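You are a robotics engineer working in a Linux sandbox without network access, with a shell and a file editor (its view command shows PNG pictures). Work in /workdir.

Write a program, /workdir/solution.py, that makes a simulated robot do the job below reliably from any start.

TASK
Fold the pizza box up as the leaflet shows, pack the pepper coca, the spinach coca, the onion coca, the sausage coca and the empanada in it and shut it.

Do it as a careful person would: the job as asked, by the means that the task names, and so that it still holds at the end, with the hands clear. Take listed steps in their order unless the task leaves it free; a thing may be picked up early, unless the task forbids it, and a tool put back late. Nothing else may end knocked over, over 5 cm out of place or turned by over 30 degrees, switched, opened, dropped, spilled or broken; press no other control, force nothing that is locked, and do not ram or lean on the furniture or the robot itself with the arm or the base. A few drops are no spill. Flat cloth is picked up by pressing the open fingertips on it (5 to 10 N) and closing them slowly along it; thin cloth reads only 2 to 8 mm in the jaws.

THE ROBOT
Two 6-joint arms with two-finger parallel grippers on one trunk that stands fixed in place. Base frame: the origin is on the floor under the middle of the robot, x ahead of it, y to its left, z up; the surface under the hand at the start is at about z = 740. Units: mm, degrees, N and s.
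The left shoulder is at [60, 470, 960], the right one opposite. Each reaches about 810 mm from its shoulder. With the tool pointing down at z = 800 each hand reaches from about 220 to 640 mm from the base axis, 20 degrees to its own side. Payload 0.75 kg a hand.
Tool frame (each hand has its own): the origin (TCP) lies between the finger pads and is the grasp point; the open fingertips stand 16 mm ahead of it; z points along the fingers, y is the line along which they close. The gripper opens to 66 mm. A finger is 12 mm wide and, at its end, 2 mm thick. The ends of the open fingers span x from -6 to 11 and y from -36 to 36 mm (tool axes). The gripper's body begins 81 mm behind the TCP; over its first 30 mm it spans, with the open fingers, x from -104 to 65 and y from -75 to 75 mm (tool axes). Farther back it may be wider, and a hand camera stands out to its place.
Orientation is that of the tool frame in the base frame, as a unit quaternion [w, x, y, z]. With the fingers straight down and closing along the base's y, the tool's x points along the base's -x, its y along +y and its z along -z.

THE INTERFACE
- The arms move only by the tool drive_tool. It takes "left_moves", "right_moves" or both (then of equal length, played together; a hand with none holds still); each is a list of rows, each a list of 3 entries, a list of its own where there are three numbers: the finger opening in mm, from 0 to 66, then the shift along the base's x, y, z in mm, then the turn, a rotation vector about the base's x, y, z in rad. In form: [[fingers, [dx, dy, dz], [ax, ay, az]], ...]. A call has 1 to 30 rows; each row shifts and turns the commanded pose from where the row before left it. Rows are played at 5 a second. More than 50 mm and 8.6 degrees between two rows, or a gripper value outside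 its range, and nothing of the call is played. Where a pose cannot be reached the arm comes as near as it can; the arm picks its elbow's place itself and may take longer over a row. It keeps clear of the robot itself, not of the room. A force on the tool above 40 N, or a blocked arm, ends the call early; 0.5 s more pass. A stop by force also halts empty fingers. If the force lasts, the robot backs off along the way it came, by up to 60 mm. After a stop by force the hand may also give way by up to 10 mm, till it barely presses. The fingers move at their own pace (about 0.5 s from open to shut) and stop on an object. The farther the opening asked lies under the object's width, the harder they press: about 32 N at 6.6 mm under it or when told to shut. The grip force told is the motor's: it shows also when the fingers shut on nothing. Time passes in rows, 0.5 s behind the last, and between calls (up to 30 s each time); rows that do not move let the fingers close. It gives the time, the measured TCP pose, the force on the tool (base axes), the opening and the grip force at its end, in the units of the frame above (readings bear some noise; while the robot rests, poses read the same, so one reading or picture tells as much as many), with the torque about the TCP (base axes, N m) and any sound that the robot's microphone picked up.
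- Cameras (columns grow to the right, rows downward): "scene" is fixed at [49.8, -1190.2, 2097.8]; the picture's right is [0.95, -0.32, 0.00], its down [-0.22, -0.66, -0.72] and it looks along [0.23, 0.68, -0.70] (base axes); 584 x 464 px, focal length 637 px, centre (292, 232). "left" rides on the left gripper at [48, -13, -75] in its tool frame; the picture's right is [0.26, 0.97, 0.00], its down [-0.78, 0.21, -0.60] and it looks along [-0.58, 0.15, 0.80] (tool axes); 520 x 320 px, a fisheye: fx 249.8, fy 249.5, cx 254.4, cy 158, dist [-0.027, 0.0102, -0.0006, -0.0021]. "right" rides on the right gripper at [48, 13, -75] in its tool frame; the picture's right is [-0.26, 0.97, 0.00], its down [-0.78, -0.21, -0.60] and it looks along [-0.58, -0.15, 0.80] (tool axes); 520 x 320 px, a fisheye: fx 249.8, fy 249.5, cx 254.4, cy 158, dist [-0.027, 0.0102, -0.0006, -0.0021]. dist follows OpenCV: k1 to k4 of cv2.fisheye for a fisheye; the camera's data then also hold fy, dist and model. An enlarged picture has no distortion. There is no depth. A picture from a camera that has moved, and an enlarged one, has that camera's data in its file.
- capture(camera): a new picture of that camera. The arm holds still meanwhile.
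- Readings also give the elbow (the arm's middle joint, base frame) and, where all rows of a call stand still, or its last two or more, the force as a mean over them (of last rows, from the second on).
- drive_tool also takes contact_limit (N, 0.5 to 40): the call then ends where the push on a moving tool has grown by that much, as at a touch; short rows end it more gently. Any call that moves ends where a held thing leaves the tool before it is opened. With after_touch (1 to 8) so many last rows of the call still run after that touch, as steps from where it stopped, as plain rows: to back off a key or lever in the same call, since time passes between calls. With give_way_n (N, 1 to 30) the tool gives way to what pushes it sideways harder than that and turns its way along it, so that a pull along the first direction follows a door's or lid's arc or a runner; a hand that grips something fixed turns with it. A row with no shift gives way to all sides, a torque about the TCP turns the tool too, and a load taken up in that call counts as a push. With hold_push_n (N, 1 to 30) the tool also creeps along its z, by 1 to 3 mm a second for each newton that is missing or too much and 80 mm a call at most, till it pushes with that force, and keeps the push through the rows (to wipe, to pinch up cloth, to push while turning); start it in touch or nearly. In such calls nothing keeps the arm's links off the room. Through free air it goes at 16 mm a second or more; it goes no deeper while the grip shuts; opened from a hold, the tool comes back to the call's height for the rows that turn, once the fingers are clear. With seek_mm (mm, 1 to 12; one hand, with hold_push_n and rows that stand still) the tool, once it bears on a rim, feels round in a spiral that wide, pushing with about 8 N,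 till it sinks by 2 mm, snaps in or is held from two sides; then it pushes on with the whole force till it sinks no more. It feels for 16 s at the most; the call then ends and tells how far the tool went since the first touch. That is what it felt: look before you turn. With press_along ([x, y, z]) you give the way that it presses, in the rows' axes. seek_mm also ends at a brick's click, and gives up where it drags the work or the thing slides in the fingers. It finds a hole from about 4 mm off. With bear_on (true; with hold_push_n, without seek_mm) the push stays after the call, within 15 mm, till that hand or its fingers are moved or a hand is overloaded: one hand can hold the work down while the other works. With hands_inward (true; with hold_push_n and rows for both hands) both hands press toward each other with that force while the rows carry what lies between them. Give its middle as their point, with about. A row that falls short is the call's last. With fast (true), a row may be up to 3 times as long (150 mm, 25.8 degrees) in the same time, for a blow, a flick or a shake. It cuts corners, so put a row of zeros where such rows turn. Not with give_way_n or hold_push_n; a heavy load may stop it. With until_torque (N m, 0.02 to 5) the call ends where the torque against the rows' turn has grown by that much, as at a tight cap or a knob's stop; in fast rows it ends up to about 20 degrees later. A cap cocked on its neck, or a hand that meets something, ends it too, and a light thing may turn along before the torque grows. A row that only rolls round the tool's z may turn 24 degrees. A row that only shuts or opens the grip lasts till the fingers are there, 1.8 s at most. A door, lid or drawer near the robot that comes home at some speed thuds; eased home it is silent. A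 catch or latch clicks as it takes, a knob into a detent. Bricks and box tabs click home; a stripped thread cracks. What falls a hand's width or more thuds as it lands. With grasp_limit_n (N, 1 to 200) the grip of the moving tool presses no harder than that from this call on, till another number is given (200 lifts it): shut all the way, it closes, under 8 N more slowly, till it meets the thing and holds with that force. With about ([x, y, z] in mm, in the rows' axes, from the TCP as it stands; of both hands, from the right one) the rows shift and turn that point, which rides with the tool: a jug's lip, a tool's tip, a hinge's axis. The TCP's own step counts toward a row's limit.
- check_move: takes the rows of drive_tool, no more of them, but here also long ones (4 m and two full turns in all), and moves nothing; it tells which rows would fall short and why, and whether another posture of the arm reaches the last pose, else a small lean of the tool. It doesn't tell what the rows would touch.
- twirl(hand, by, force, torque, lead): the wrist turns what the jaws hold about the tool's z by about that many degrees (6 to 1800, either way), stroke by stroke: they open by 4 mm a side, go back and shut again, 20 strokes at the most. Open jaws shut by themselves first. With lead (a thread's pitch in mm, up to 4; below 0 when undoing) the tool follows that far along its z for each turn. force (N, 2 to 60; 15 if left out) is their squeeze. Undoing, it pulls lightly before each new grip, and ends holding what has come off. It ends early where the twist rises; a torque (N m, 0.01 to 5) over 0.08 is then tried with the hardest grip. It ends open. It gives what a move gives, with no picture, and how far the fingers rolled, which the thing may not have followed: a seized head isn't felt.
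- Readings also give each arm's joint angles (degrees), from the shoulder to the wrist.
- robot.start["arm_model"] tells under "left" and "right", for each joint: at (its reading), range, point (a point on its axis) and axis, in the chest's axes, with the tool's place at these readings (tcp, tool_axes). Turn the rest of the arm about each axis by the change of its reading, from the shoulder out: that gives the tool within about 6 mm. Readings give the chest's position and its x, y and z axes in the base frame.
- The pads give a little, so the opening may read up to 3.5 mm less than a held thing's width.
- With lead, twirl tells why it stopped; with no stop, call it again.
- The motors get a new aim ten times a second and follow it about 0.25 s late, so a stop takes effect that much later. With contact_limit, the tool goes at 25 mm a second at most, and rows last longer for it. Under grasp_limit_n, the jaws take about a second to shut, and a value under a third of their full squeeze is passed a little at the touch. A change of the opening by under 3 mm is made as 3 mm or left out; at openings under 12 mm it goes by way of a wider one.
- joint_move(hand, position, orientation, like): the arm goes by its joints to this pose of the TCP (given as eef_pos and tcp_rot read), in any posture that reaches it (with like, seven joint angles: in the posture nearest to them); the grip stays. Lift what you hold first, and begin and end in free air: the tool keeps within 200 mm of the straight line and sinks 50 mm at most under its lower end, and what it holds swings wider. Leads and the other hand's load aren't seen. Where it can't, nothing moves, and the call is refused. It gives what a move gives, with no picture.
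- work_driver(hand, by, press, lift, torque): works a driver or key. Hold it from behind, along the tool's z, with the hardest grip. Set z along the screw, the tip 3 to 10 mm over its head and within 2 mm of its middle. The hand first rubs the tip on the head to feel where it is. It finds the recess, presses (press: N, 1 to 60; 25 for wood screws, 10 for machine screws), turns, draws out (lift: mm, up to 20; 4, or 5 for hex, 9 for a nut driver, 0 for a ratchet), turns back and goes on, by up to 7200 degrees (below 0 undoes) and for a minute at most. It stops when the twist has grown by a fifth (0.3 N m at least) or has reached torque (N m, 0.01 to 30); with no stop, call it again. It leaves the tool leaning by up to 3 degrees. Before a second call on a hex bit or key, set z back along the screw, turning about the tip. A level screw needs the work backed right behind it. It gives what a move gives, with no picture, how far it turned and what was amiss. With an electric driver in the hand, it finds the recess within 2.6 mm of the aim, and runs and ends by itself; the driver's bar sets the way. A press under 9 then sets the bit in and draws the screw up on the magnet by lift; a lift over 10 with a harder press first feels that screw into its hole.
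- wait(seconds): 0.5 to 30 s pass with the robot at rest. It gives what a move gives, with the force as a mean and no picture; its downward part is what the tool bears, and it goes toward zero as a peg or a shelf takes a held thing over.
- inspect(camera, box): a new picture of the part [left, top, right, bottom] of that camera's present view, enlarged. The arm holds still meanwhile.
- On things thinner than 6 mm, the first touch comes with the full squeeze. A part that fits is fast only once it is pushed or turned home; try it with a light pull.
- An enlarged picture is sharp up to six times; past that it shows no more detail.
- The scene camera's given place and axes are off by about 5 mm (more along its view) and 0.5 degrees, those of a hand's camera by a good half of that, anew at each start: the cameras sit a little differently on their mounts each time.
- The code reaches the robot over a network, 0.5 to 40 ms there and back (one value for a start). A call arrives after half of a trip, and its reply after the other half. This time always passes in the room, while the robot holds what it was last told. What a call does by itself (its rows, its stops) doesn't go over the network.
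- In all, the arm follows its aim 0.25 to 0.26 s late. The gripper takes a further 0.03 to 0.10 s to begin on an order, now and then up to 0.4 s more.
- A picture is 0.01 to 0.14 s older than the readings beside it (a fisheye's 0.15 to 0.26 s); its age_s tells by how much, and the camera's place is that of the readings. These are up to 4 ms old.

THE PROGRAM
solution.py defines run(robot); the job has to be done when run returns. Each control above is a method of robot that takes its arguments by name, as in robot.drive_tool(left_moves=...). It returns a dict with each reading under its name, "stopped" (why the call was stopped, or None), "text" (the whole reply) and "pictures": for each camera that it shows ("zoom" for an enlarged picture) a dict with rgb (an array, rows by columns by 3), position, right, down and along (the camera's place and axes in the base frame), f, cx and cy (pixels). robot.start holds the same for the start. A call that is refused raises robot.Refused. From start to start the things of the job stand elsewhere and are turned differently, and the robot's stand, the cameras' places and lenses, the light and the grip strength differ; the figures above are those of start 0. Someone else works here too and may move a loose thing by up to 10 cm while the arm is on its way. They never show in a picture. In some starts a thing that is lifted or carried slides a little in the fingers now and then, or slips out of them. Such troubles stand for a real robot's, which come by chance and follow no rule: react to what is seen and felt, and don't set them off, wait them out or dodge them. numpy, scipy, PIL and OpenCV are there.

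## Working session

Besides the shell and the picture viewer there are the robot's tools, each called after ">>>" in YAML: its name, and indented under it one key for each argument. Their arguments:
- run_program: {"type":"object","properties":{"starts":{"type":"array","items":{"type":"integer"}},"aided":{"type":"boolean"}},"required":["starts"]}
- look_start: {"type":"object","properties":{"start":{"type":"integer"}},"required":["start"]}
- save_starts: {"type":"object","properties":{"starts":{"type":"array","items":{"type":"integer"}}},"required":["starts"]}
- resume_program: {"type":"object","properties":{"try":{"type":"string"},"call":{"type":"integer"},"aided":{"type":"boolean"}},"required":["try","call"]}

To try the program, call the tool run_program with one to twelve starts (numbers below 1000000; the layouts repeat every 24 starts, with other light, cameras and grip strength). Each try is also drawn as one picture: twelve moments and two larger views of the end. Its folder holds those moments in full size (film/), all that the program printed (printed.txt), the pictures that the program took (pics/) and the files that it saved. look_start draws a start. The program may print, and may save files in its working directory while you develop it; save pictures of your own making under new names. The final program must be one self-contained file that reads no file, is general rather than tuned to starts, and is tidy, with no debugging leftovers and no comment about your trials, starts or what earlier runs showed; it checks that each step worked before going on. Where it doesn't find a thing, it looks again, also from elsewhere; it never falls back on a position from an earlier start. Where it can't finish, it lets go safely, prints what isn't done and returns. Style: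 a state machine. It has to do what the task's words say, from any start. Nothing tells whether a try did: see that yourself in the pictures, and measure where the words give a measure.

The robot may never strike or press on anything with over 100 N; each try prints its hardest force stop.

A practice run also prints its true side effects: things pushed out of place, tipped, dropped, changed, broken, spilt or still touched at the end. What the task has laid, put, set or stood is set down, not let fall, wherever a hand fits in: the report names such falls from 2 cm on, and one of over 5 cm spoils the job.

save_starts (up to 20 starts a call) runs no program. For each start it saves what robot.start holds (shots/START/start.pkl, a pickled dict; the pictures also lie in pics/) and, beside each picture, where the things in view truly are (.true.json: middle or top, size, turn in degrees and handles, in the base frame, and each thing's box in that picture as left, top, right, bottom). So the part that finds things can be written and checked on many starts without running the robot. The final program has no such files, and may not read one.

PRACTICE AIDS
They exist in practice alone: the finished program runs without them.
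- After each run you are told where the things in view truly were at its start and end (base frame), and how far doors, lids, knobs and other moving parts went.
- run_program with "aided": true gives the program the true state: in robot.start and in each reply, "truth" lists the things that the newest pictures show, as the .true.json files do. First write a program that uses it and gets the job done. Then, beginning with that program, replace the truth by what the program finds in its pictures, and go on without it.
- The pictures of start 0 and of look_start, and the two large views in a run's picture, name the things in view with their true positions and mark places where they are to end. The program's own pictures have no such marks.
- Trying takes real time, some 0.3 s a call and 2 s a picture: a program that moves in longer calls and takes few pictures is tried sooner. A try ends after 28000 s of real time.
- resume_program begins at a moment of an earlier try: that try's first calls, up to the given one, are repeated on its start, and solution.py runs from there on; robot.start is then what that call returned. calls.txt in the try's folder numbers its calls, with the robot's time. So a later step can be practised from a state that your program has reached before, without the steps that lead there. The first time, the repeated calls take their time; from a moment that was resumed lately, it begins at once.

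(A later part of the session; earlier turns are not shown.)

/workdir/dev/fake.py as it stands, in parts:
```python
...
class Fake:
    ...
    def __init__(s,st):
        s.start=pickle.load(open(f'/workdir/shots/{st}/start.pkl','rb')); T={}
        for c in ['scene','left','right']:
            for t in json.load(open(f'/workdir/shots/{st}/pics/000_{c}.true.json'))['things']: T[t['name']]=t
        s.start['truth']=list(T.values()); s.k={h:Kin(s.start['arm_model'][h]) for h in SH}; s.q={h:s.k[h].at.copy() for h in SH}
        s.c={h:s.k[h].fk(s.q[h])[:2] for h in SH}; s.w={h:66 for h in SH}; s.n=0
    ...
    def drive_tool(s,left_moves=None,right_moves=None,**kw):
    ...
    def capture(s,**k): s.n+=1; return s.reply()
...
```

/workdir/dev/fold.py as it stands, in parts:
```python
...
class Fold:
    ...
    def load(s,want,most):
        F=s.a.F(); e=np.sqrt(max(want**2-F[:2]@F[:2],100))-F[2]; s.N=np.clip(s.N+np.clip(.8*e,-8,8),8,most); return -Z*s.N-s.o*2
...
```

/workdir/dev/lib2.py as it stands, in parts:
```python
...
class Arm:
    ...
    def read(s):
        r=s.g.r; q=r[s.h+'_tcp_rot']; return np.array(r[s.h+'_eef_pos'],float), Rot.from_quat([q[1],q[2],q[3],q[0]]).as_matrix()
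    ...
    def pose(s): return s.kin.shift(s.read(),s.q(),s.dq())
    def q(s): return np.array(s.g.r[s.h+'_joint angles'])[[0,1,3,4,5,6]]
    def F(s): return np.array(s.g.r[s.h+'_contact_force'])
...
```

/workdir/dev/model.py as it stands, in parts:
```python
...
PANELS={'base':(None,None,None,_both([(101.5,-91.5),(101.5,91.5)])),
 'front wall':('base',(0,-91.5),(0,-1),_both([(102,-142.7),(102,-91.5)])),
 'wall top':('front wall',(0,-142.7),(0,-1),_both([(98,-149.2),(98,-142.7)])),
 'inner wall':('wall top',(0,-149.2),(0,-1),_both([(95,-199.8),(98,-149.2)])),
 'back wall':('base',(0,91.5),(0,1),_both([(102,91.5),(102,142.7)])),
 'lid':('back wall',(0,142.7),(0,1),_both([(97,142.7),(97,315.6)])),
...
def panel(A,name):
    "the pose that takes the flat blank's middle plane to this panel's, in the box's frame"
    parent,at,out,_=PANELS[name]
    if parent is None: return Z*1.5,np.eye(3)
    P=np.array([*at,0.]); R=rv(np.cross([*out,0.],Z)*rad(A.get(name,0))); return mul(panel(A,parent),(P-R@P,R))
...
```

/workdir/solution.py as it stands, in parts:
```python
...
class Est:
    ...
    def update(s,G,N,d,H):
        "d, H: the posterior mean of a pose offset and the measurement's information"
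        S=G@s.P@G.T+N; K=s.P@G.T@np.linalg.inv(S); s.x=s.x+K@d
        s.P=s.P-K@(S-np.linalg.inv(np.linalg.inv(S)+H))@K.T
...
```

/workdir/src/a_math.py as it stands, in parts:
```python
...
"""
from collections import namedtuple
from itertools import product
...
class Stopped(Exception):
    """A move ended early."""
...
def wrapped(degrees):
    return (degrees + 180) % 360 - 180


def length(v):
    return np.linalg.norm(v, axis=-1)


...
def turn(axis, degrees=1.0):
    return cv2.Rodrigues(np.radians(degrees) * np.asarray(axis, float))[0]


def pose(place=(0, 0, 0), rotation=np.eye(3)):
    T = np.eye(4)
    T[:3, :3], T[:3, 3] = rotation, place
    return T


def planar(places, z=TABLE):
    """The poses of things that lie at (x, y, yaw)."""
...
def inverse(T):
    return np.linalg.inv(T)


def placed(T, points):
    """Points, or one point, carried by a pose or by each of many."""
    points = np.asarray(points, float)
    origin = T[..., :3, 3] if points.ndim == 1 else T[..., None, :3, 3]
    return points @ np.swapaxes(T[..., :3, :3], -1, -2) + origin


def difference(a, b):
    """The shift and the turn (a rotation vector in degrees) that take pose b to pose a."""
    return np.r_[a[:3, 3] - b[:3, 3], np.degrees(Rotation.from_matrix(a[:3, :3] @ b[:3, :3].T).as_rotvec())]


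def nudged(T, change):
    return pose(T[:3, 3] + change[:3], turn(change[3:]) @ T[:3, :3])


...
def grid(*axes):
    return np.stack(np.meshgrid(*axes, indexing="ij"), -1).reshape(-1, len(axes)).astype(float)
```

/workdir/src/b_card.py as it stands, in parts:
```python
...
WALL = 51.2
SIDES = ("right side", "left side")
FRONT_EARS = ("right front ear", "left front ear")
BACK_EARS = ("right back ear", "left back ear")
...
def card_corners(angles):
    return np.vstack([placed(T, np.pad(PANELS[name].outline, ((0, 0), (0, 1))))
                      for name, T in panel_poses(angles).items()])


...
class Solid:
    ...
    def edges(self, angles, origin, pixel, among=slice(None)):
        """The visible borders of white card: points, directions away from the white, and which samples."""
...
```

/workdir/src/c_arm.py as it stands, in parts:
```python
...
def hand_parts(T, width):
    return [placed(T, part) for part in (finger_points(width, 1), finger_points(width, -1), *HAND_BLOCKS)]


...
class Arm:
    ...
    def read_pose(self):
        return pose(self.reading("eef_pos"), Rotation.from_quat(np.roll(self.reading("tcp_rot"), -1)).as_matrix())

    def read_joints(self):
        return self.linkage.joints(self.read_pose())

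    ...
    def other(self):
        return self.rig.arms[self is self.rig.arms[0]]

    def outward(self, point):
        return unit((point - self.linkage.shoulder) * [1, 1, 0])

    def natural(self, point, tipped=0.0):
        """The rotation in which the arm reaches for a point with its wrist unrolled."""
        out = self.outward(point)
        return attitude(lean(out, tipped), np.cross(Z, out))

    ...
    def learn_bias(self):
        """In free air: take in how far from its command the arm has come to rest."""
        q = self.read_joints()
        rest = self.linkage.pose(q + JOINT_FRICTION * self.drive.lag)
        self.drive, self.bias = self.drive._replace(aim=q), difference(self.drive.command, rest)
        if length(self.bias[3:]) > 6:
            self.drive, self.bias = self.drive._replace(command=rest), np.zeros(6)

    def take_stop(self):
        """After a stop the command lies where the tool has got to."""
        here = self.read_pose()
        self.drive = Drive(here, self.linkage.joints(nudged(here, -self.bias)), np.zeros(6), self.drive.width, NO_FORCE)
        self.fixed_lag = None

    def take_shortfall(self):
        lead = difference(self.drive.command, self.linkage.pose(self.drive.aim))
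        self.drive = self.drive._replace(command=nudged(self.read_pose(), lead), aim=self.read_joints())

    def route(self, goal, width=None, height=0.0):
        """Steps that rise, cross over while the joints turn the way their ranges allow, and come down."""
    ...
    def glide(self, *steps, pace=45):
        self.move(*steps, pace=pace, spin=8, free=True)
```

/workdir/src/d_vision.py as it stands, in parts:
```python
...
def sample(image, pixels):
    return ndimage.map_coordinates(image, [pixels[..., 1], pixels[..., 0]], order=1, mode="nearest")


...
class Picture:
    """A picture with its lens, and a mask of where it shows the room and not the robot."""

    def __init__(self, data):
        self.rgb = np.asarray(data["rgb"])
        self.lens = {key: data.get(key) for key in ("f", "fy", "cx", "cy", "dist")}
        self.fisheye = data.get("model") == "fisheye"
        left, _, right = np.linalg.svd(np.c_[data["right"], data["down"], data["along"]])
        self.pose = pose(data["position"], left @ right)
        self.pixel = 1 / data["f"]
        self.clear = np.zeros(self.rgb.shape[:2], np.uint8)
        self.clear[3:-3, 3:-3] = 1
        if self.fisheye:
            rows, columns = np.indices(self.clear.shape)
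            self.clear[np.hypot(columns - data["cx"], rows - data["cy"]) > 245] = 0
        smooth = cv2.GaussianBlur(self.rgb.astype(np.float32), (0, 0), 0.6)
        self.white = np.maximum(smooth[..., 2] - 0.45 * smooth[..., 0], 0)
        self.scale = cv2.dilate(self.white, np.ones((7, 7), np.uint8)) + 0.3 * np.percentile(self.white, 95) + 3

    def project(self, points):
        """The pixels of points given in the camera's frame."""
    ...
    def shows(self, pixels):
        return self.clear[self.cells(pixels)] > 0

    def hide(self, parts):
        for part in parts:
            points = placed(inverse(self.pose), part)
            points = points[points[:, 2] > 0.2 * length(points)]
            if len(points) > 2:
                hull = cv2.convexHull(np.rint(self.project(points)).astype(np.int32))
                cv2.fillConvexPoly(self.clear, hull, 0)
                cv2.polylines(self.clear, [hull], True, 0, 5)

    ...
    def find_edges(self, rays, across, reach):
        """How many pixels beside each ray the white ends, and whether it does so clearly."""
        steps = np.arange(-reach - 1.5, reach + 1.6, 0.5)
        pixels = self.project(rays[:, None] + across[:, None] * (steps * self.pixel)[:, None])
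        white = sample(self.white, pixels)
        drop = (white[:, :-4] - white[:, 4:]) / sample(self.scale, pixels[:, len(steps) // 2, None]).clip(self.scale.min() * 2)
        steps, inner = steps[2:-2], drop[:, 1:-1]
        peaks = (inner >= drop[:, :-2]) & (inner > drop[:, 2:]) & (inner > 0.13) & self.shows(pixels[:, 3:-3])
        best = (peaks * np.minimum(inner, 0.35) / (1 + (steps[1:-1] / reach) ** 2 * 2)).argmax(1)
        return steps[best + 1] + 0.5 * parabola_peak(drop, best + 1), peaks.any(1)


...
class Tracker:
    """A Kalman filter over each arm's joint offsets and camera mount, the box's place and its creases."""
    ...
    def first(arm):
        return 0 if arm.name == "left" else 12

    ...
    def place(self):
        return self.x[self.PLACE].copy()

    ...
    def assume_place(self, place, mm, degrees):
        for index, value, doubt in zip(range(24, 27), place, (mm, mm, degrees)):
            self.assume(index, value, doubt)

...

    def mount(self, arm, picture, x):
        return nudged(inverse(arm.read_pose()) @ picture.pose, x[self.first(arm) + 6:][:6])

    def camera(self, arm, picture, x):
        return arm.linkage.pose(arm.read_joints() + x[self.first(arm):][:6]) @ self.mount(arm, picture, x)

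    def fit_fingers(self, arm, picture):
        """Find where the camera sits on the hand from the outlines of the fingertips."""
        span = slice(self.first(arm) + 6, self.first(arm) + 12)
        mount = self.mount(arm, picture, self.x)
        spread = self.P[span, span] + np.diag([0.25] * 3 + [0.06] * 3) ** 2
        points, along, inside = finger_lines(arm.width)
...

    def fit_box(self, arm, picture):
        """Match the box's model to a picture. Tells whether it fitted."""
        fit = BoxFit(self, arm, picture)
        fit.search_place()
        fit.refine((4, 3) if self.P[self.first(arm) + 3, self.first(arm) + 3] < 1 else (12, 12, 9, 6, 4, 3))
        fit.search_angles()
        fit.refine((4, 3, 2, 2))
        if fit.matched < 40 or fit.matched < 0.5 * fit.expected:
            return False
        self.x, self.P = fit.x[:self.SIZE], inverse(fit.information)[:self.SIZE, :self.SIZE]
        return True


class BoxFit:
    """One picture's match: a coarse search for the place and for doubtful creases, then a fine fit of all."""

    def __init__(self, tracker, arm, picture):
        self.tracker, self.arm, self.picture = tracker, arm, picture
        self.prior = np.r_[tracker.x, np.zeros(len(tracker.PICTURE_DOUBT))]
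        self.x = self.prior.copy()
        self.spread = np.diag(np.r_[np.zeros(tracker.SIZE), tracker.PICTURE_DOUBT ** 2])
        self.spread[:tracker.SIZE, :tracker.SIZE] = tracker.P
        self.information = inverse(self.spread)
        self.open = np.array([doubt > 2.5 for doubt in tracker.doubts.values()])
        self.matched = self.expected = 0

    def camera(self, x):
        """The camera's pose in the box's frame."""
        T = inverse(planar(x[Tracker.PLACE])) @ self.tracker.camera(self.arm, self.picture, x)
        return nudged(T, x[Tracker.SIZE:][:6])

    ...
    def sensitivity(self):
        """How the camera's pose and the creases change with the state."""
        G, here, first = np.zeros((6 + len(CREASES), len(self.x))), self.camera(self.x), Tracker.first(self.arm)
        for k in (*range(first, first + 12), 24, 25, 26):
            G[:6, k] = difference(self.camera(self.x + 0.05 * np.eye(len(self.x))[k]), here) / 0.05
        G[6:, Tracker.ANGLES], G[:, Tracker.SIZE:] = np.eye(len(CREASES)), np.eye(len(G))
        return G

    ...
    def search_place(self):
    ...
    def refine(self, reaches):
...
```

```bash
cd /workdir/src && python3 - <<'E'
import re
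s=open('d_vision.py').read()
s=s.replace("drop = (white[:, :-4] - white[:, 4:]) / sample(self.scale, pixels[:, len(steps) // 2, None]).clip(self.scale.min() * 2)","drop = (white[:, :-4] - white[:, 4:]) / sample(self.scale, pixels[:, 2:-2])")
open('d_vision.py','w').write(s)
E
cat > f_rig.py <<'E'


# ---------------------------------------------------------------- the robot

class Rig:
    """Both arms with their cameras, and what is known of the box and the room."""
    MOST_ROWS, ROW_SHIFT, ROW_TURN = 30, 49.0, 8.5

    def __init__(self, robot):
        self.robot, self.reply = robot, robot.start
        self.tracker, self.room = Tracker(), Room()
        self.arms = Arm(self, "left"), Arm(self, "right")

    @property
    def box(self):
        return planar(self.tracker.place)

    @property
    def angles(self):
        return self.tracker.angles

    # ---- moving

    def move(self, ways, pace=30, spin=6, free=False, late=False, laden=False, **options):
        """Play each arm's steps together.

        free: the move ends in free air. late: the fingers keep time with the arm, which lags a row.
        laden: a thing leaving the fingers ends the move.
        """
        plans = {arm: arm.plan(steps, pace, spin) for arm, steps in ways.items()}
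        count = max(map(len, plans.values())) + free + late
        for arm, plan in plans.items():
            plan += plan[-1:] * (count - len(plan))
            if late:
                plan[:] = [state._replace(width=before.width) for state, before in zip(plan, [arm.drive] + plan)]
        done = false_alarms = 0
        while done < count:
            rows, reached = self.rows(plans, done)
            self.reply = self.robot.drive_tool(**{f"{arm.name}_moves": rows[arm] for arm in plans}, **options)
            why = self.reply["stopped"]
            if why:
                for arm in plans:
                    arm.take_stop()
                false_alarms += 1
                if laden or "held thing" not in why or false_alarms > 3:
                    raise Stopped(why)
                row = re.search(r"row (\d+)", why)
                done = reached[min(int(row.group(1)), len(reached)) - 1] if row else done
                continue
            done = reached[-1] + 1
            for arm, plan in plans.items():
                arm.drive = plan[done - 1]
                if any(key.startswith(f"{arm.name} hand out") for key in self.reply):
                    arm.take_shortfall()
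        if free:
            for arm in plans:
                arm.learn_bias()

    def rows(self, plans, first):
        """As many rows as one call takes, and for each the state that it leads to."""
        rows, reached = {arm: [] for arm in plans}, []
        last = {arm: arm.drive.command for arm in plans}
        for k in range(first, max(map(len, plans.values()))):
            ways = {arm: difference(plan[k].command, last[arm]) for arm, plan in plans.items()}
            parts = int(max(max(length(w[:3]) / self.ROW_SHIFT, length(w[3:]) / self.ROW_TURN) for w in ways.values())) + 1
            if len(reached) + parts > self.MOST_ROWS:
                break
            for arm, way in ways.items():
                rows[arm] += [[plans[arm][k].width, list(way[:3] / parts), list(np.radians(way[3:]) / parts)]] * parts
                last[arm] = plans[arm][k].command
            reached += [k] * parts
        return rows, reached

    def wait(self, seconds):
        while seconds >= 0.5:
            self.reply = self.robot.wait(seconds=float(min(seconds, 30)))
            seconds -= 30

    def safe_height(self):
        return TABLE + max(card_corners(self.angles)[:, 2].max(), 30) + FINGERTIP + 30

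    def fly(self, arm, goal, width=OPEN):
        arm.glide(*arm.route(goal, width, self.safe_height()))

    def park(self, *arms):
        goals = {arm: pose((300, 380 * arm.side, 980), DOWN) for arm in arms or self.arms}
        ways = {arm: arm.route(goal, OPEN, self.safe_height()) for arm, goal in goals.items()
                if length(difference(goal, arm.aim)) > 25}
        if ways:
            self.move(ways, pace=45, spin=8, free=True)

    # ---- looking

    def picture(self, arm):
        reply = self.robot.capture(camera=arm.name)
        if f"{arm.name}_eef_pos" in reply:
            self.reply = reply
        return self.masked(arm, reply["pictures"][arm.name])

    def masked(self, arm, data):
        picture = Picture(data)
        if arm.width > 30:
            self.tracker.fit_fingers(arm, picture)
        true_to_given = picture.pose @ inverse(self.tracker.camera(arm, picture, self.tracker.x))
        parts = hand_parts(arm.pose, arm.width)[:2] + arm.other.linkage.parts(arm.other.pose, arm.other.width)
        picture.hide(placed(true_to_given, part) for part in parts)
        return picture

    def look(self, arm):
        """Update the box from where this hand is. Tells whether the box was found."""
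        return self.tracker.fit_box(arm, self.picture(arm))

    def vantages(self, target):
        """Hands and poses from which a point is well seen, the handiest first."""
        for arm in sorted(self.arms, key=lambda arm: length(target - arm.linkage.shoulder)):
            out = arm.outward(target)
            views = (pose(target + [-60, 50 * arm.side, 230], DOWN), pose(target - 110 * out + 170 * Z, arm.natural(target)),
                     pose(target + [-130, 150 * arm.side, 280], DOWN))
            for view in views:
                view[2, 3] = max(view[2, 3], self.safe_height())
                if self.comfort(arm, view[None]) > 0.3:
                    yield arm, view

    def comfort(self, arm, paths):
        """How well an arm can play each path, in its joints and clear of the room."""
        return np.minimum(arm.ease(paths), self.room.ease(paths))
E
cat > e_room.py <<'E'


class Room:
    def ease(self, paths):
        return 9


def find_blank(views):
    pass
E
cat > /tmp/t.py <<'E'
import pickle,glob,time
src=''.join(open(f).read() for f in sorted(glob.glob('/workdir/src/*.py'))); exec(src)
np.set_printoptions(precision=2,suppress=True,linewidth=200)
for st in (0,5,14):
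    d=pickle.load(open(f'/workdir/shots/{st}/start.pkl','rb'))
    class R: start=d
    g=Rig(R)
    for a in g.arms: print(a.read_joints(), d[a.name+'_joint angles'], abs(difference(a.linkage.pose(a.read_joints()),a.read_pose())).max())
t=time.time(); e=SOLID.edges({'right side':90,'right front ear':80},np.array([50,50,300.]),1/250); print(time.time()-t,len(e[0]),len(SOLID.points))
E
python3 /tmp/t.py
```

```text
[-32.87  -5.78  98.57   0.01  88.04 -32.64] [32.9, -5.8, 0.0, 98.6, 0.0, 88.1, 32.7] 1.1368683772161603e-13
[62.23 27.26 53.8   0.03 99.86 62.01] [62.2, 27.3, 0.0, 53.8, 0.1, 99.9, 62.0] 2.2737367544323206e-13
[-39.37   3.76 101.26   0.08  75.78 -39.16] [39.4, 3.8, 0.0, 101.2, -0.1, 75.9, 39.2] 1.1368683772161603e-13
[ 61.93  26.83  49.87  -0.03 104.33  61.7 ] [61.9, 26.8, 0.0, 49.9, 0.0, 104.3, 61.7] 4.547473508864641e-13
[-50.99  11.29  76.78   0.06  92.92 -50.76] [51.0, 11.2, 0.0, 76.8, 0.0, 92.9, 50.7] 1.1368683772161603e-13
[41.74 12.58 90.18  0.12 78.06 41.48] [41.7, 12.6, 0.0, 90.1, 0.1, 78.2, 41.4] 1.1368683772161603e-13
0.017922639846801758 403 2206
```

```bash
cd /workdir/src && cat > e_room.py <<'E'


# ---------------------------------------------------------------- seeing the room

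class Chart:
    """A square grid laid over the table, on which pictures are drawn as if from above."""

    def __init__(self, corner, size, cell):
        self.corner, self.cell = np.array(corner, float), cell
        self.shape = tuple(int(side / cell) for side in size)
        self.points = (self.corner + cell * grid(*map(range, self.shape))).reshape(self.shape + (2,))

    def index(self, points):
        cells = np.clip(np.rint((points[..., :2] - self.corner) / self.cell), 0, np.array(self.shape) - 1).astype(int)
        return cells[..., 0], cells[..., 1]

    def draw(self, picture, camera, z=TABLE):
        """The picture's colours on the level plane at z, and where it shows that plane."""
        points = placed(inverse(camera), np.dstack([self.points, np.full(self.shape, z)]))
        pixels = picture.project(points).astype(np.float32)
        seen = picture.shows(pixels) & (points[..., 2] > 0.2 * length(points))
        return cv2.remap(picture.rgb, pixels, None, cv2.INTER_LINEAR).astype(np.float32), seen

    def mask(self, polygons, margin=0.0):
        image = np.zeros(self.shape, np.uint8)
        for polygon in polygons:
            corners = np.rint((polygon[:, 1::-1] - self.corner[::-1]) / self.cell * 16).astype(np.int32)
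            cv2.fillPoly(image, [corners], 1, shift=4)
        return self.distance(image > 0) <= margin

    def distance(self, mask):
        return cv2.distanceTransform(np.uint8(~mask), cv2.DIST_L2, 5) * self.cell

    def match(self, evidence, polygons, yaws, band):
        """The score and the (x, y, yaw) at which a shape best covers the evidence, with none in a band round it."""
        reach = self.cell * int(max(length(polygon).max() for polygon in polygons) / self.cell + band / self.cell + 1)
        stamp, found = Chart((-reach, -reach), (2 * reach + self.cell,) * 2, self.cell), []
        for yaw in yaws:
            distance = stamp.distance(stamp.mask([polygon @ turn(Z, yaw)[:2, :2].T for polygon in polygons]))
            inside, around = distance == 0, (distance > 0) & (distance <= band)
            kernel = np.float32(inside / inside.sum() - around / around.sum())
            score = cv2.filter2D(np.float32(evidence), -1, kernel, borderType=cv2.BORDER_CONSTANT)
            found.append((score.max(), *self.points[np.unravel_index(score.argmax(), self.shape)], yaw))
        return max(found)[0], np.array(max(found)[1:])


TABLE_CHART = Chart((100, -850), (800, 1700), 4)


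def redness(rgb):
    return np.log((rgb[..., 0] + 5) / (rgb[..., 2] + 5))


def whiteness(rgb, seen):
    """1 for white, -1 for brown, 0 for what is hidden or dark."""
    value = np.clip((0.38 - redness(rgb)) / 0.15, -1, 1)
    bright = rgb[..., 2] > 0.5 * np.percentile(rgb[..., 2][seen], 90)
    return value * seen * ((value < 0) | bright)


def find_blank(views):
    """Where the flat blank lies, roughly, from pictures and the poses of their cameras."""
    evidence = np.mean([whiteness(*TABLE_CHART.draw(*view)) for view in views], 0)
    return TABLE_CHART.match(evidence, [panel.outline for panel in PANELS.values()], range(0, 360, 4), 30)


class Room:
    def ease(self, paths):
        return 9
E
cat > /tmp/t.py <<'E'
import pickle,glob,time,json
src=''.join(open(f).read() for f in sorted(glob.glob('/workdir/src/*.py'))); exec(src)
np.set_printoptions(precision=0,suppress=True,linewidth=200)
for st in range(24):
    d=pickle.load(open(f'/workdir/shots/{st}/start.pkl','rb'))
    class R: start=d
    g=Rig(R); T={}
    for c in ('scene','left','right'):
        for t in json.load(open(f'/workdir/shots/{st}/pics/000_{c}.true.json'))['things']: T[t['name']]=t
    b=np.r_[T['pizza box']['centre'][:2],T['pizza box']['yaw']]
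    p=Picture(d['pictures']['scene']); t=time.time(); s,x=find_blank([(p,p.pose)]); t=time.time()-t
    V=[(p,p.pose)]+[(q,q.pose) for q in (g.masked(a,d['pictures'][a.name]) for a in g.arms)]; s2,x2=find_blank(V)
    g.tracker.assume_place(x2,15,3); ok=[g.tracker.fit_box(a,q[0]) for a,q in zip(g.arms,V[1:])]
    print(st,round(s,2),wrapped(x-b),round(s2,2),wrapped(x2-b),ok,wrapped(g.tracker.place-b))
print(t)
E
python3 /tmp/t.py
```

```text
0 1.57 [22.  8.  1.] 0.95 [10. 12.  1.] [True, True] [ 1.  1. -0.]
1 1.86 [ 0. -9.  1.] 0.99 [ 4. -5.  1.] [True, True] [-9.  6. -1.]
2 1.27 [-2.  4.  0.] 0.83 [-2.  0.  0.] [True, True] [2. 9. 1.]
3 1.68 [-7. -2.  0.] 0.9 [-3. -2.  0.] [True, True] [-0.  2. -1.]
4 1.24 [10.  4. -1.] 0.93 [ 6.  4. -1.] [True, True] [-1.  1.  1.]
5 1.18 [  1. -10.   1.] 0.93 [1. 2. 1.] [True, True] [0. 1. 0.]
6 1.68 [  0. -17.   0.] 0.76 [  0. -17.   0.] [False, True] [11. -5. -2.]
7 1.19 [36.  5. 15.] 0.7 [ 0. -7.  3.] [True, True] [5. 3. 3.]
8 1.16 [  50.  -81. -136.] 0.72 [18.  7.  8.] [True, True] [0. 0. 1.]
9 1.23 [47. 39. 15.] 0.87 [-5.  7.  3.] [True, True] [-0.  1.  0.]
10 1.62 [12. -5.  0.] 0.82 [12. -5.  0.] [True, True] [ 5. -6. -1.]
11 1.35 [-11.  -4.   0.] 0.92 [-11.   0.   0.] [True, True] [-1.  2. -1.]
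12 1.65 [  3. -15.   2.] 0.99 [ 7. -7.  2.] [True, True] [-1. -1. -0.]
13 1.85 [ 1. -3.  0.] 1.19 [ 1. -7.  0.] [True, True] [-1.  3.  1.]
14 1.84 [ 0. -2.  0.] 1.12 [-4. -2.  0.] [True, True] [ 2. -3.  1.]
15 1.67 [21.  9.  0.] 0.82 [21. 13.  0.] [True, False] [12.  0.  3.]
16 1.39 [ 3.  7. -2.] 0.86 [ 7.  7. -2.] [True, True] [ 2.  5. -0.]
17 1.25 [-5.  1.  2.] 0.89 [7. 5. 2.] [True, True] [ 6. -1.  2.]
18 1.78 [ 8. 23. -1.] 0.9 [ 8. 23. -1.] [True, True] [-5.  8. -1.]
19 1.91 [ 10. -13.   0.] 0.97 [ 10. -13.   0.] [False, True] [ 6. -2.  0.]
20 1.29 [ 7. -5.  1.] 0.72 [ 3. -5.  1.] [True, True] [ 4. -4. -1.]
21 1.5 [ 8. 20.  1.] 0.99 [ 8. 20.  1.] [True, True] [-2.  1.  1.]
22 1.38 [-5. -6.  0.] 0.84 [7. 6. 4.] [True, True] [ 1. -4.  0.]
23 0.95 [ -9. -26.   0.] 0.68 [-9. 22.  0.] [True, True] [-6.  3.  1.]
0.47962069511413574
```

```bash
cd /workdir/src && python3 - <<'E'
s=open('d_vision.py').read()
s=s.replace('''    def __init__(self, data):
        self.rgb = np.asarray(data["rgb"])''','''    def __init__(self, data, arm=None):
        self.rgb, self.arm = np.asarray(data["rgb"]), arm''')
s=s.replace('''        self.pixel = 1 / data["f"]
''','''        if arm:
            self.joints, self.mount = arm.read_joints(), inverse(arm.read_pose()) @ self.pose
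        self.pixel = 1 / data["f"]
''')
s=s.replace('''    def hide(self, parts):
        for part in parts:
            points = placed(inverse(self.pose), part)''','''    def hide(self, camera, parts):
        for part in parts:
            points = placed(inverse(camera), part)''')
s=s.replace('''    def mount(self, arm, picture, x):
        return nudged(inverse(arm.read_pose()) @ picture.pose, x[self.first(arm) + 6:][:6])

    def camera(self, arm, picture, x):
        return arm.linkage.pose(arm.read_joints() + x[self.first(arm):][:6]) @ self.mount(arm, picture, x)

    def fit_fingers(self, arm, picture):
        """Find where the camera sits on the hand from the outlines of the fingertips."""
        span = slice(self.first(arm) + 6, self.first(arm) + 12)
        mount = self.mount(arm, picture, self.x)
''','''    def camera(self, picture, x=None):
        """Where a picture was truly taken from."""
        if picture.arm is None:
            return picture.pose
        own = (self.x if x is None else x)[self.first(picture.arm):]
        return picture.arm.linkage.pose(picture.joints + own[:6]) @ nudged(picture.mount, own[6:12])

    def fit_fingers(self, picture):
        """Find where the camera sits on the hand from the outlines of the fingertips."""
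        arm = picture.arm
        span = slice(self.first(arm) + 6, self.first(arm) + 12)
        mount = nudged(picture.mount, self.x[span])
''')
s=s.replace('''    def fit_box(self, arm, picture):''','''    def fit_box(self, picture):''')
s=s.replace('''        fit = BoxFit(self, arm, picture)
        fit.search_place()
        fit.refine((4, 3) if self.P[self.first(arm) + 3, self.first(arm) + 3] < 1 else (12, 12, 9, 6, 4, 3))
''','''        fit, wrist = BoxFit(self, picture), self.first(picture.arm) + 3
        fit.search_place()
        fit.refine((4, 3) if self.P[wrist, wrist] < 0.3 else (12, 12, 9, 6, 4, 3))
''')
s=s.replace('''    def __init__(self, tracker, arm, picture):
        self.tracker, self.arm, self.picture = tracker, arm, picture''','''    def __init__(self, tracker, picture):
        self.tracker, self.picture = tracker, picture''')
s=s.replace("self.tracker.camera(self.arm, self.picture, x)","self.tracker.camera(self.picture, x)").replace("Tracker.first(self.arm)","Tracker.first(self.picture.arm)")
open('d_vision.py','w').write(s)
s=open('f_rig.py').read()
s=s.replace('''        picture = Picture(data)
        if arm.width > 30:
            self.tracker.fit_fingers(arm, picture)
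        true_to_given = picture.pose @ inverse(self.tracker.camera(arm, picture, self.tracker.x))
        parts = hand_parts(arm.pose, arm.width)[:2] + arm.other.linkage.parts(arm.other.pose, arm.other.width)
        picture.hide(placed(true_to_given, part) for part in parts)
        return picture
''','''        picture = Picture(data, arm)
        if arm.width > 30:
            self.tracker.fit_fingers(picture)
        parts = hand_parts(arm.pose, arm.width)[:2] + arm.other.linkage.parts(arm.other.pose, arm.other.width)
        picture.hide(self.tracker.camera(picture), parts)
        return picture
''').replace("self.tracker.fit_box(arm, self.picture(arm))","self.tracker.fit_box(self.picture(arm))")
open('f_rig.py','w').write(s)
s=open('a_math.py').read()
s=s.replace("from collections import","import re\nfrom collections import")
open('a_math.py','w').write(s)
E
cat > z_job.py <<'E'


# ---------------------------------------------------------------- the job

class Job:
    """The state machine. Each state does one step and names the next."""

    def __init__(self, robot):
        self.rig = Rig(robot)
        self.tracker = self.rig.tracker
        self.memo = {}

    def run(self, state="survey"):
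        while state:
            state = self.step(state)

    def step(self, state):
        return getattr(self, state)()

    def survey(self):
        """Find the blank, learn the arms' offsets on it, and chart the table."""
        rig, first = self.rig, self.rig.robot.start["pictures"]
        pictures = [Picture(first["scene"])] + [rig.masked(arm, first[arm.name]) for arm in rig.arms]
        for y in (170, 400):
            rig.move({arm: arm.route(pose((330, y * arm.side, 1040), DOWN), OPEN) for arm in rig.arms}, 45, 8, free=True)
            pictures += [rig.picture(arm) for arm in rig.arms]
        self.tracker.assume_place(find_blank([(p, self.tracker.camera(p)) for p in pictures])[1], 15, 3)
        for picture in pictures[3:5] + pictures[1:3]:
            self.tracker.fit_box(picture)
        for arm in rig.arms:
            self.calibrate(arm)
        return None

    def calibrate(self, arm):
        rig = self.rig
        spots = placed(rig.box, grid((-40, 0, 40), range(-100, 260, 20), (0,)))
        spot = spots[(abs(length((spots - arm.linkage.shoulder)[:, :2]) - 470) + abs(spots[:, 0] - 380) / 3).argmin()]
        for shift, tipped, roll in (((-20, 50, 120), 0, 0), ((30, 20, 110), 15, -50), ((0, 0, 90), 15, 50)):
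            point = spot + np.multiply(shift, [1, arm.side, 1])
            rig.fly(arm, pose(point, arm.natural(point, tipped) @ turn(Z, roll * arm.side)))
            rig.look(arm)
        rig.park(arm)


def run(robot):
    Job(robot).run()
E
cat > ../dev/shim.py <<'E'


# ======== development shim
import pickle as _pk, sys as _sys, time as _time, traceback as _tb, copy as _copy
np.set_printoptions(precision=1, suppress=True, linewidth=200)
_LOG = []; _MARKS = {}; _LOOKS = []; _TXT = []; _G = {'n': 0, 'T': {}, 'fresh': set()}
RESUME = None; UNTIL = None; PATCH = None
def _short(n): return ''.join(w[0] for w in n.split()).upper().replace('LW', 'W') if n != 'lid' else 'L'
def _where():
    f = _sys._getframe(2); out = []
    while f:
        n = f.f_code.co_name
        if n[0] not in '_<' and n not in ('move', 'glide', 'run', 'step'): out.append(f'{n}:{f.f_lineno}' if not out else n)
        if n == 'run': break
        f = f.f_back
    return '<'.join(out[:3])
def say(*a): _TXT.append(f"{_G['n']} " + ' '.join(map(str, a)))
def _truth():
    T = _G['T']; b = T.get('pizza box')
    return (np.r_[b['centre'][:2], b['yaw'], b['tilt']] if b else None), {n: t['now'] for n, t in T.items() if 'now' in t}, set(_G['fresh'])
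class _Robot:
    def __init__(s, r): s.r = r; s.start = r.start; s.Refused = r.Refused; s._note(r.start)
    def _note(s, r):
        tr = r.get('truth') or []
        for t in tr: _G['T'][t['name'].replace('pizza box ', '')] = t
        _G['fresh'] = {t['name'].replace('pizza box ', '') for t in tr}
    def __getattr__(s, name):
        def _call(**kw):
            w = _where(); _G['n'] += 1; r = getattr(s.r, name)(**kw); s._note(r); rig = _G['job'].rig
            if r.get('stopped'): say('STOP', w, r['stopped'][:90])
            if r.get('heard'): say('HEARD', w, r['heard'])
            for k in r:
                if ' hand out' in k: say('SHORT', w, k, str(r[k])[-70:])
            _LOG.append(dict(n=_G['n'], what=name, where=w, r={k: v for k, v in r.items() if k not in ('pictures', 'truth', 'text')}, truth=_truth(), x=rig.tracker.x.copy(),
                             foods={n: t for n, t in _G['T'].items() if n in _G['fresh'] and ('coca' in n or n == 'empanada')}))
            return r
        return _call
_move = Rig.move
def _move2(s, ways, *a, **k):
    try: return _move(s, ways, *a, **k)
    finally: _LOG[-1]['drive'] = {a.name: tuple(a.drive) for a in ways}
Rig.move = _move2
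_fit = Tracker.fit_box
def _fit2(s, p):
    x0, P0 = s.x.copy(), s.P.copy(); t = _time.process_time(); ok = _fit(s, p)
    if p.arm: _LOOKS.append(dict(n=p.n, arm=p.arm.name, joints=p.joints, mount=p.mount, clear=np.packbits(p.clear), x0=x0, P0=P0, x=s.x.copy(), sd=np.sqrt(np.diag(s.P)), ok=ok, truth=_truth(), t=_time.process_time() - t, where=_where()))
    if not ok: say('NOFIT', p.n, _where())
    return ok
Tracker.fit_box = _fit2
_pinit = Picture.__init__
def _pinit2(s, *a, **k): _pinit(s, *a, **k); s.n = _G['n']
Picture.__init__ = _pinit2
def _state(job):
    rig = job.rig
    return _copy.deepcopy(dict(x=rig.tracker.x, P=rig.tracker.P, arms=[(tuple(a.drive), a.bias) for a in rig.arms], room=rig.room.__dict__, T=_G['T'],
        job={k: v for k, v in job.__dict__.items() if k not in ('rig', 'tracker')}, reply={k: v for k, v in rig.reply.items() if k not in ('pictures',)}))
_step = Job.step
def _step2(s, state):
    _MARKS[_G['n']] = (state, _state(s))
    if UNTIL and UNTIL(s, state): return None
    nxt = _step(s, state); b, A, fresh = _truth(); E = s.rig.angles; D = s.tracker.doubts; old = _G.get('E', {}); _G['E'] = E
    txt = ' '.join(f"{_short(n)}={E[n]:.0f}" + (f"~{D[n]:.0f}" if D[n] > 2 else '') + (f"({A[n]:.0f})" if n in A and abs(A[n] - E[n]) > 1.5 else '') for n in E
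                   if abs(E[n] - old.get(n, 0)) > 1.5 or n in fresh and abs(A[n] - E[n]) > 3)
    err = '' if b is None or abs(wrapped(s.tracker.place - b[:3])).max() < 3 else f' err{wrapped(s.tracker.place - b[:3]).round().astype(int)}'
    say(f"{state}>{nxt}", *s.tracker.place.round().astype(int), txt + err)
    return nxt
Job.step = _step2
def run(robot):
    t0 = _time.time(); r = _Robot(robot); job = _G['job'] = Job(r); state = 'survey'
    try:
        if robot.start.get('time', 0) > 0.5:
            _MARKS.update({k: v for k, v in _pk.load(open(f'/workdir/runs/{RESUME[0]}/marks.pkl', 'rb')).items() if k <= RESUME[1]}); state, m = _MARKS[RESUME[1]]; m = _copy.deepcopy(m); _G['n'] = RESUME[1]
            rig = job.rig; rig.tracker.x, rig.tracker.P, rig.reply = m['x'], m['P'], m['reply']; rig.room.__dict__.update(m['room']); job.__dict__.update(m['job']); _G['T'] = {**m['T'], **_G['T']}; _G['E'] = rig.angles
            for a, (d, b) in zip(rig.arms, m['arms']): a.drive, a.bias = Drive(*d), b
            if len(RESUME) > 2: state = RESUME[2]
        if PATCH: PATCH(job)
        job.run(state)
    except Exception: say('CRASH', _tb.format_exc()[-700:])
    say(f'end real {_time.time() - t0:.0f}s cpu {_time.process_time():.0f}s sim {job.rig.reply["time"]:.0f}s')
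    _pk.dump((_LOG, _LOOKS), open('log.pkl', 'wb')); _pk.dump(_MARKS, open('marks.pkl', 'wb')); open('say.txt', 'w').write('\n'.join(_TXT) + '\n'); print(' ' * 1700)
E
cat > ../b.sh <<'E'
cd /workdir; cat src/*.py dev/shim.py > solution.py; for l in "$@"; do echo "$l" >> solution.py; done; python3 -m py_compile solution.py
E
cat > ../p.sh <<'E'
R=$(ls -d /workdir/runs/* | tail -${2:-1}); for r in $R; do echo "# $(basename $r)"; sed 's/  */ /g;s/\[ /[/g' $r/say.txt | cut -c1-170 | tail -${1:-60}; done
E
cd ..; sh b.sh; df -h . | tail -1
```

```text
/dev/vda        252G  2.6G   79G   4% /
```

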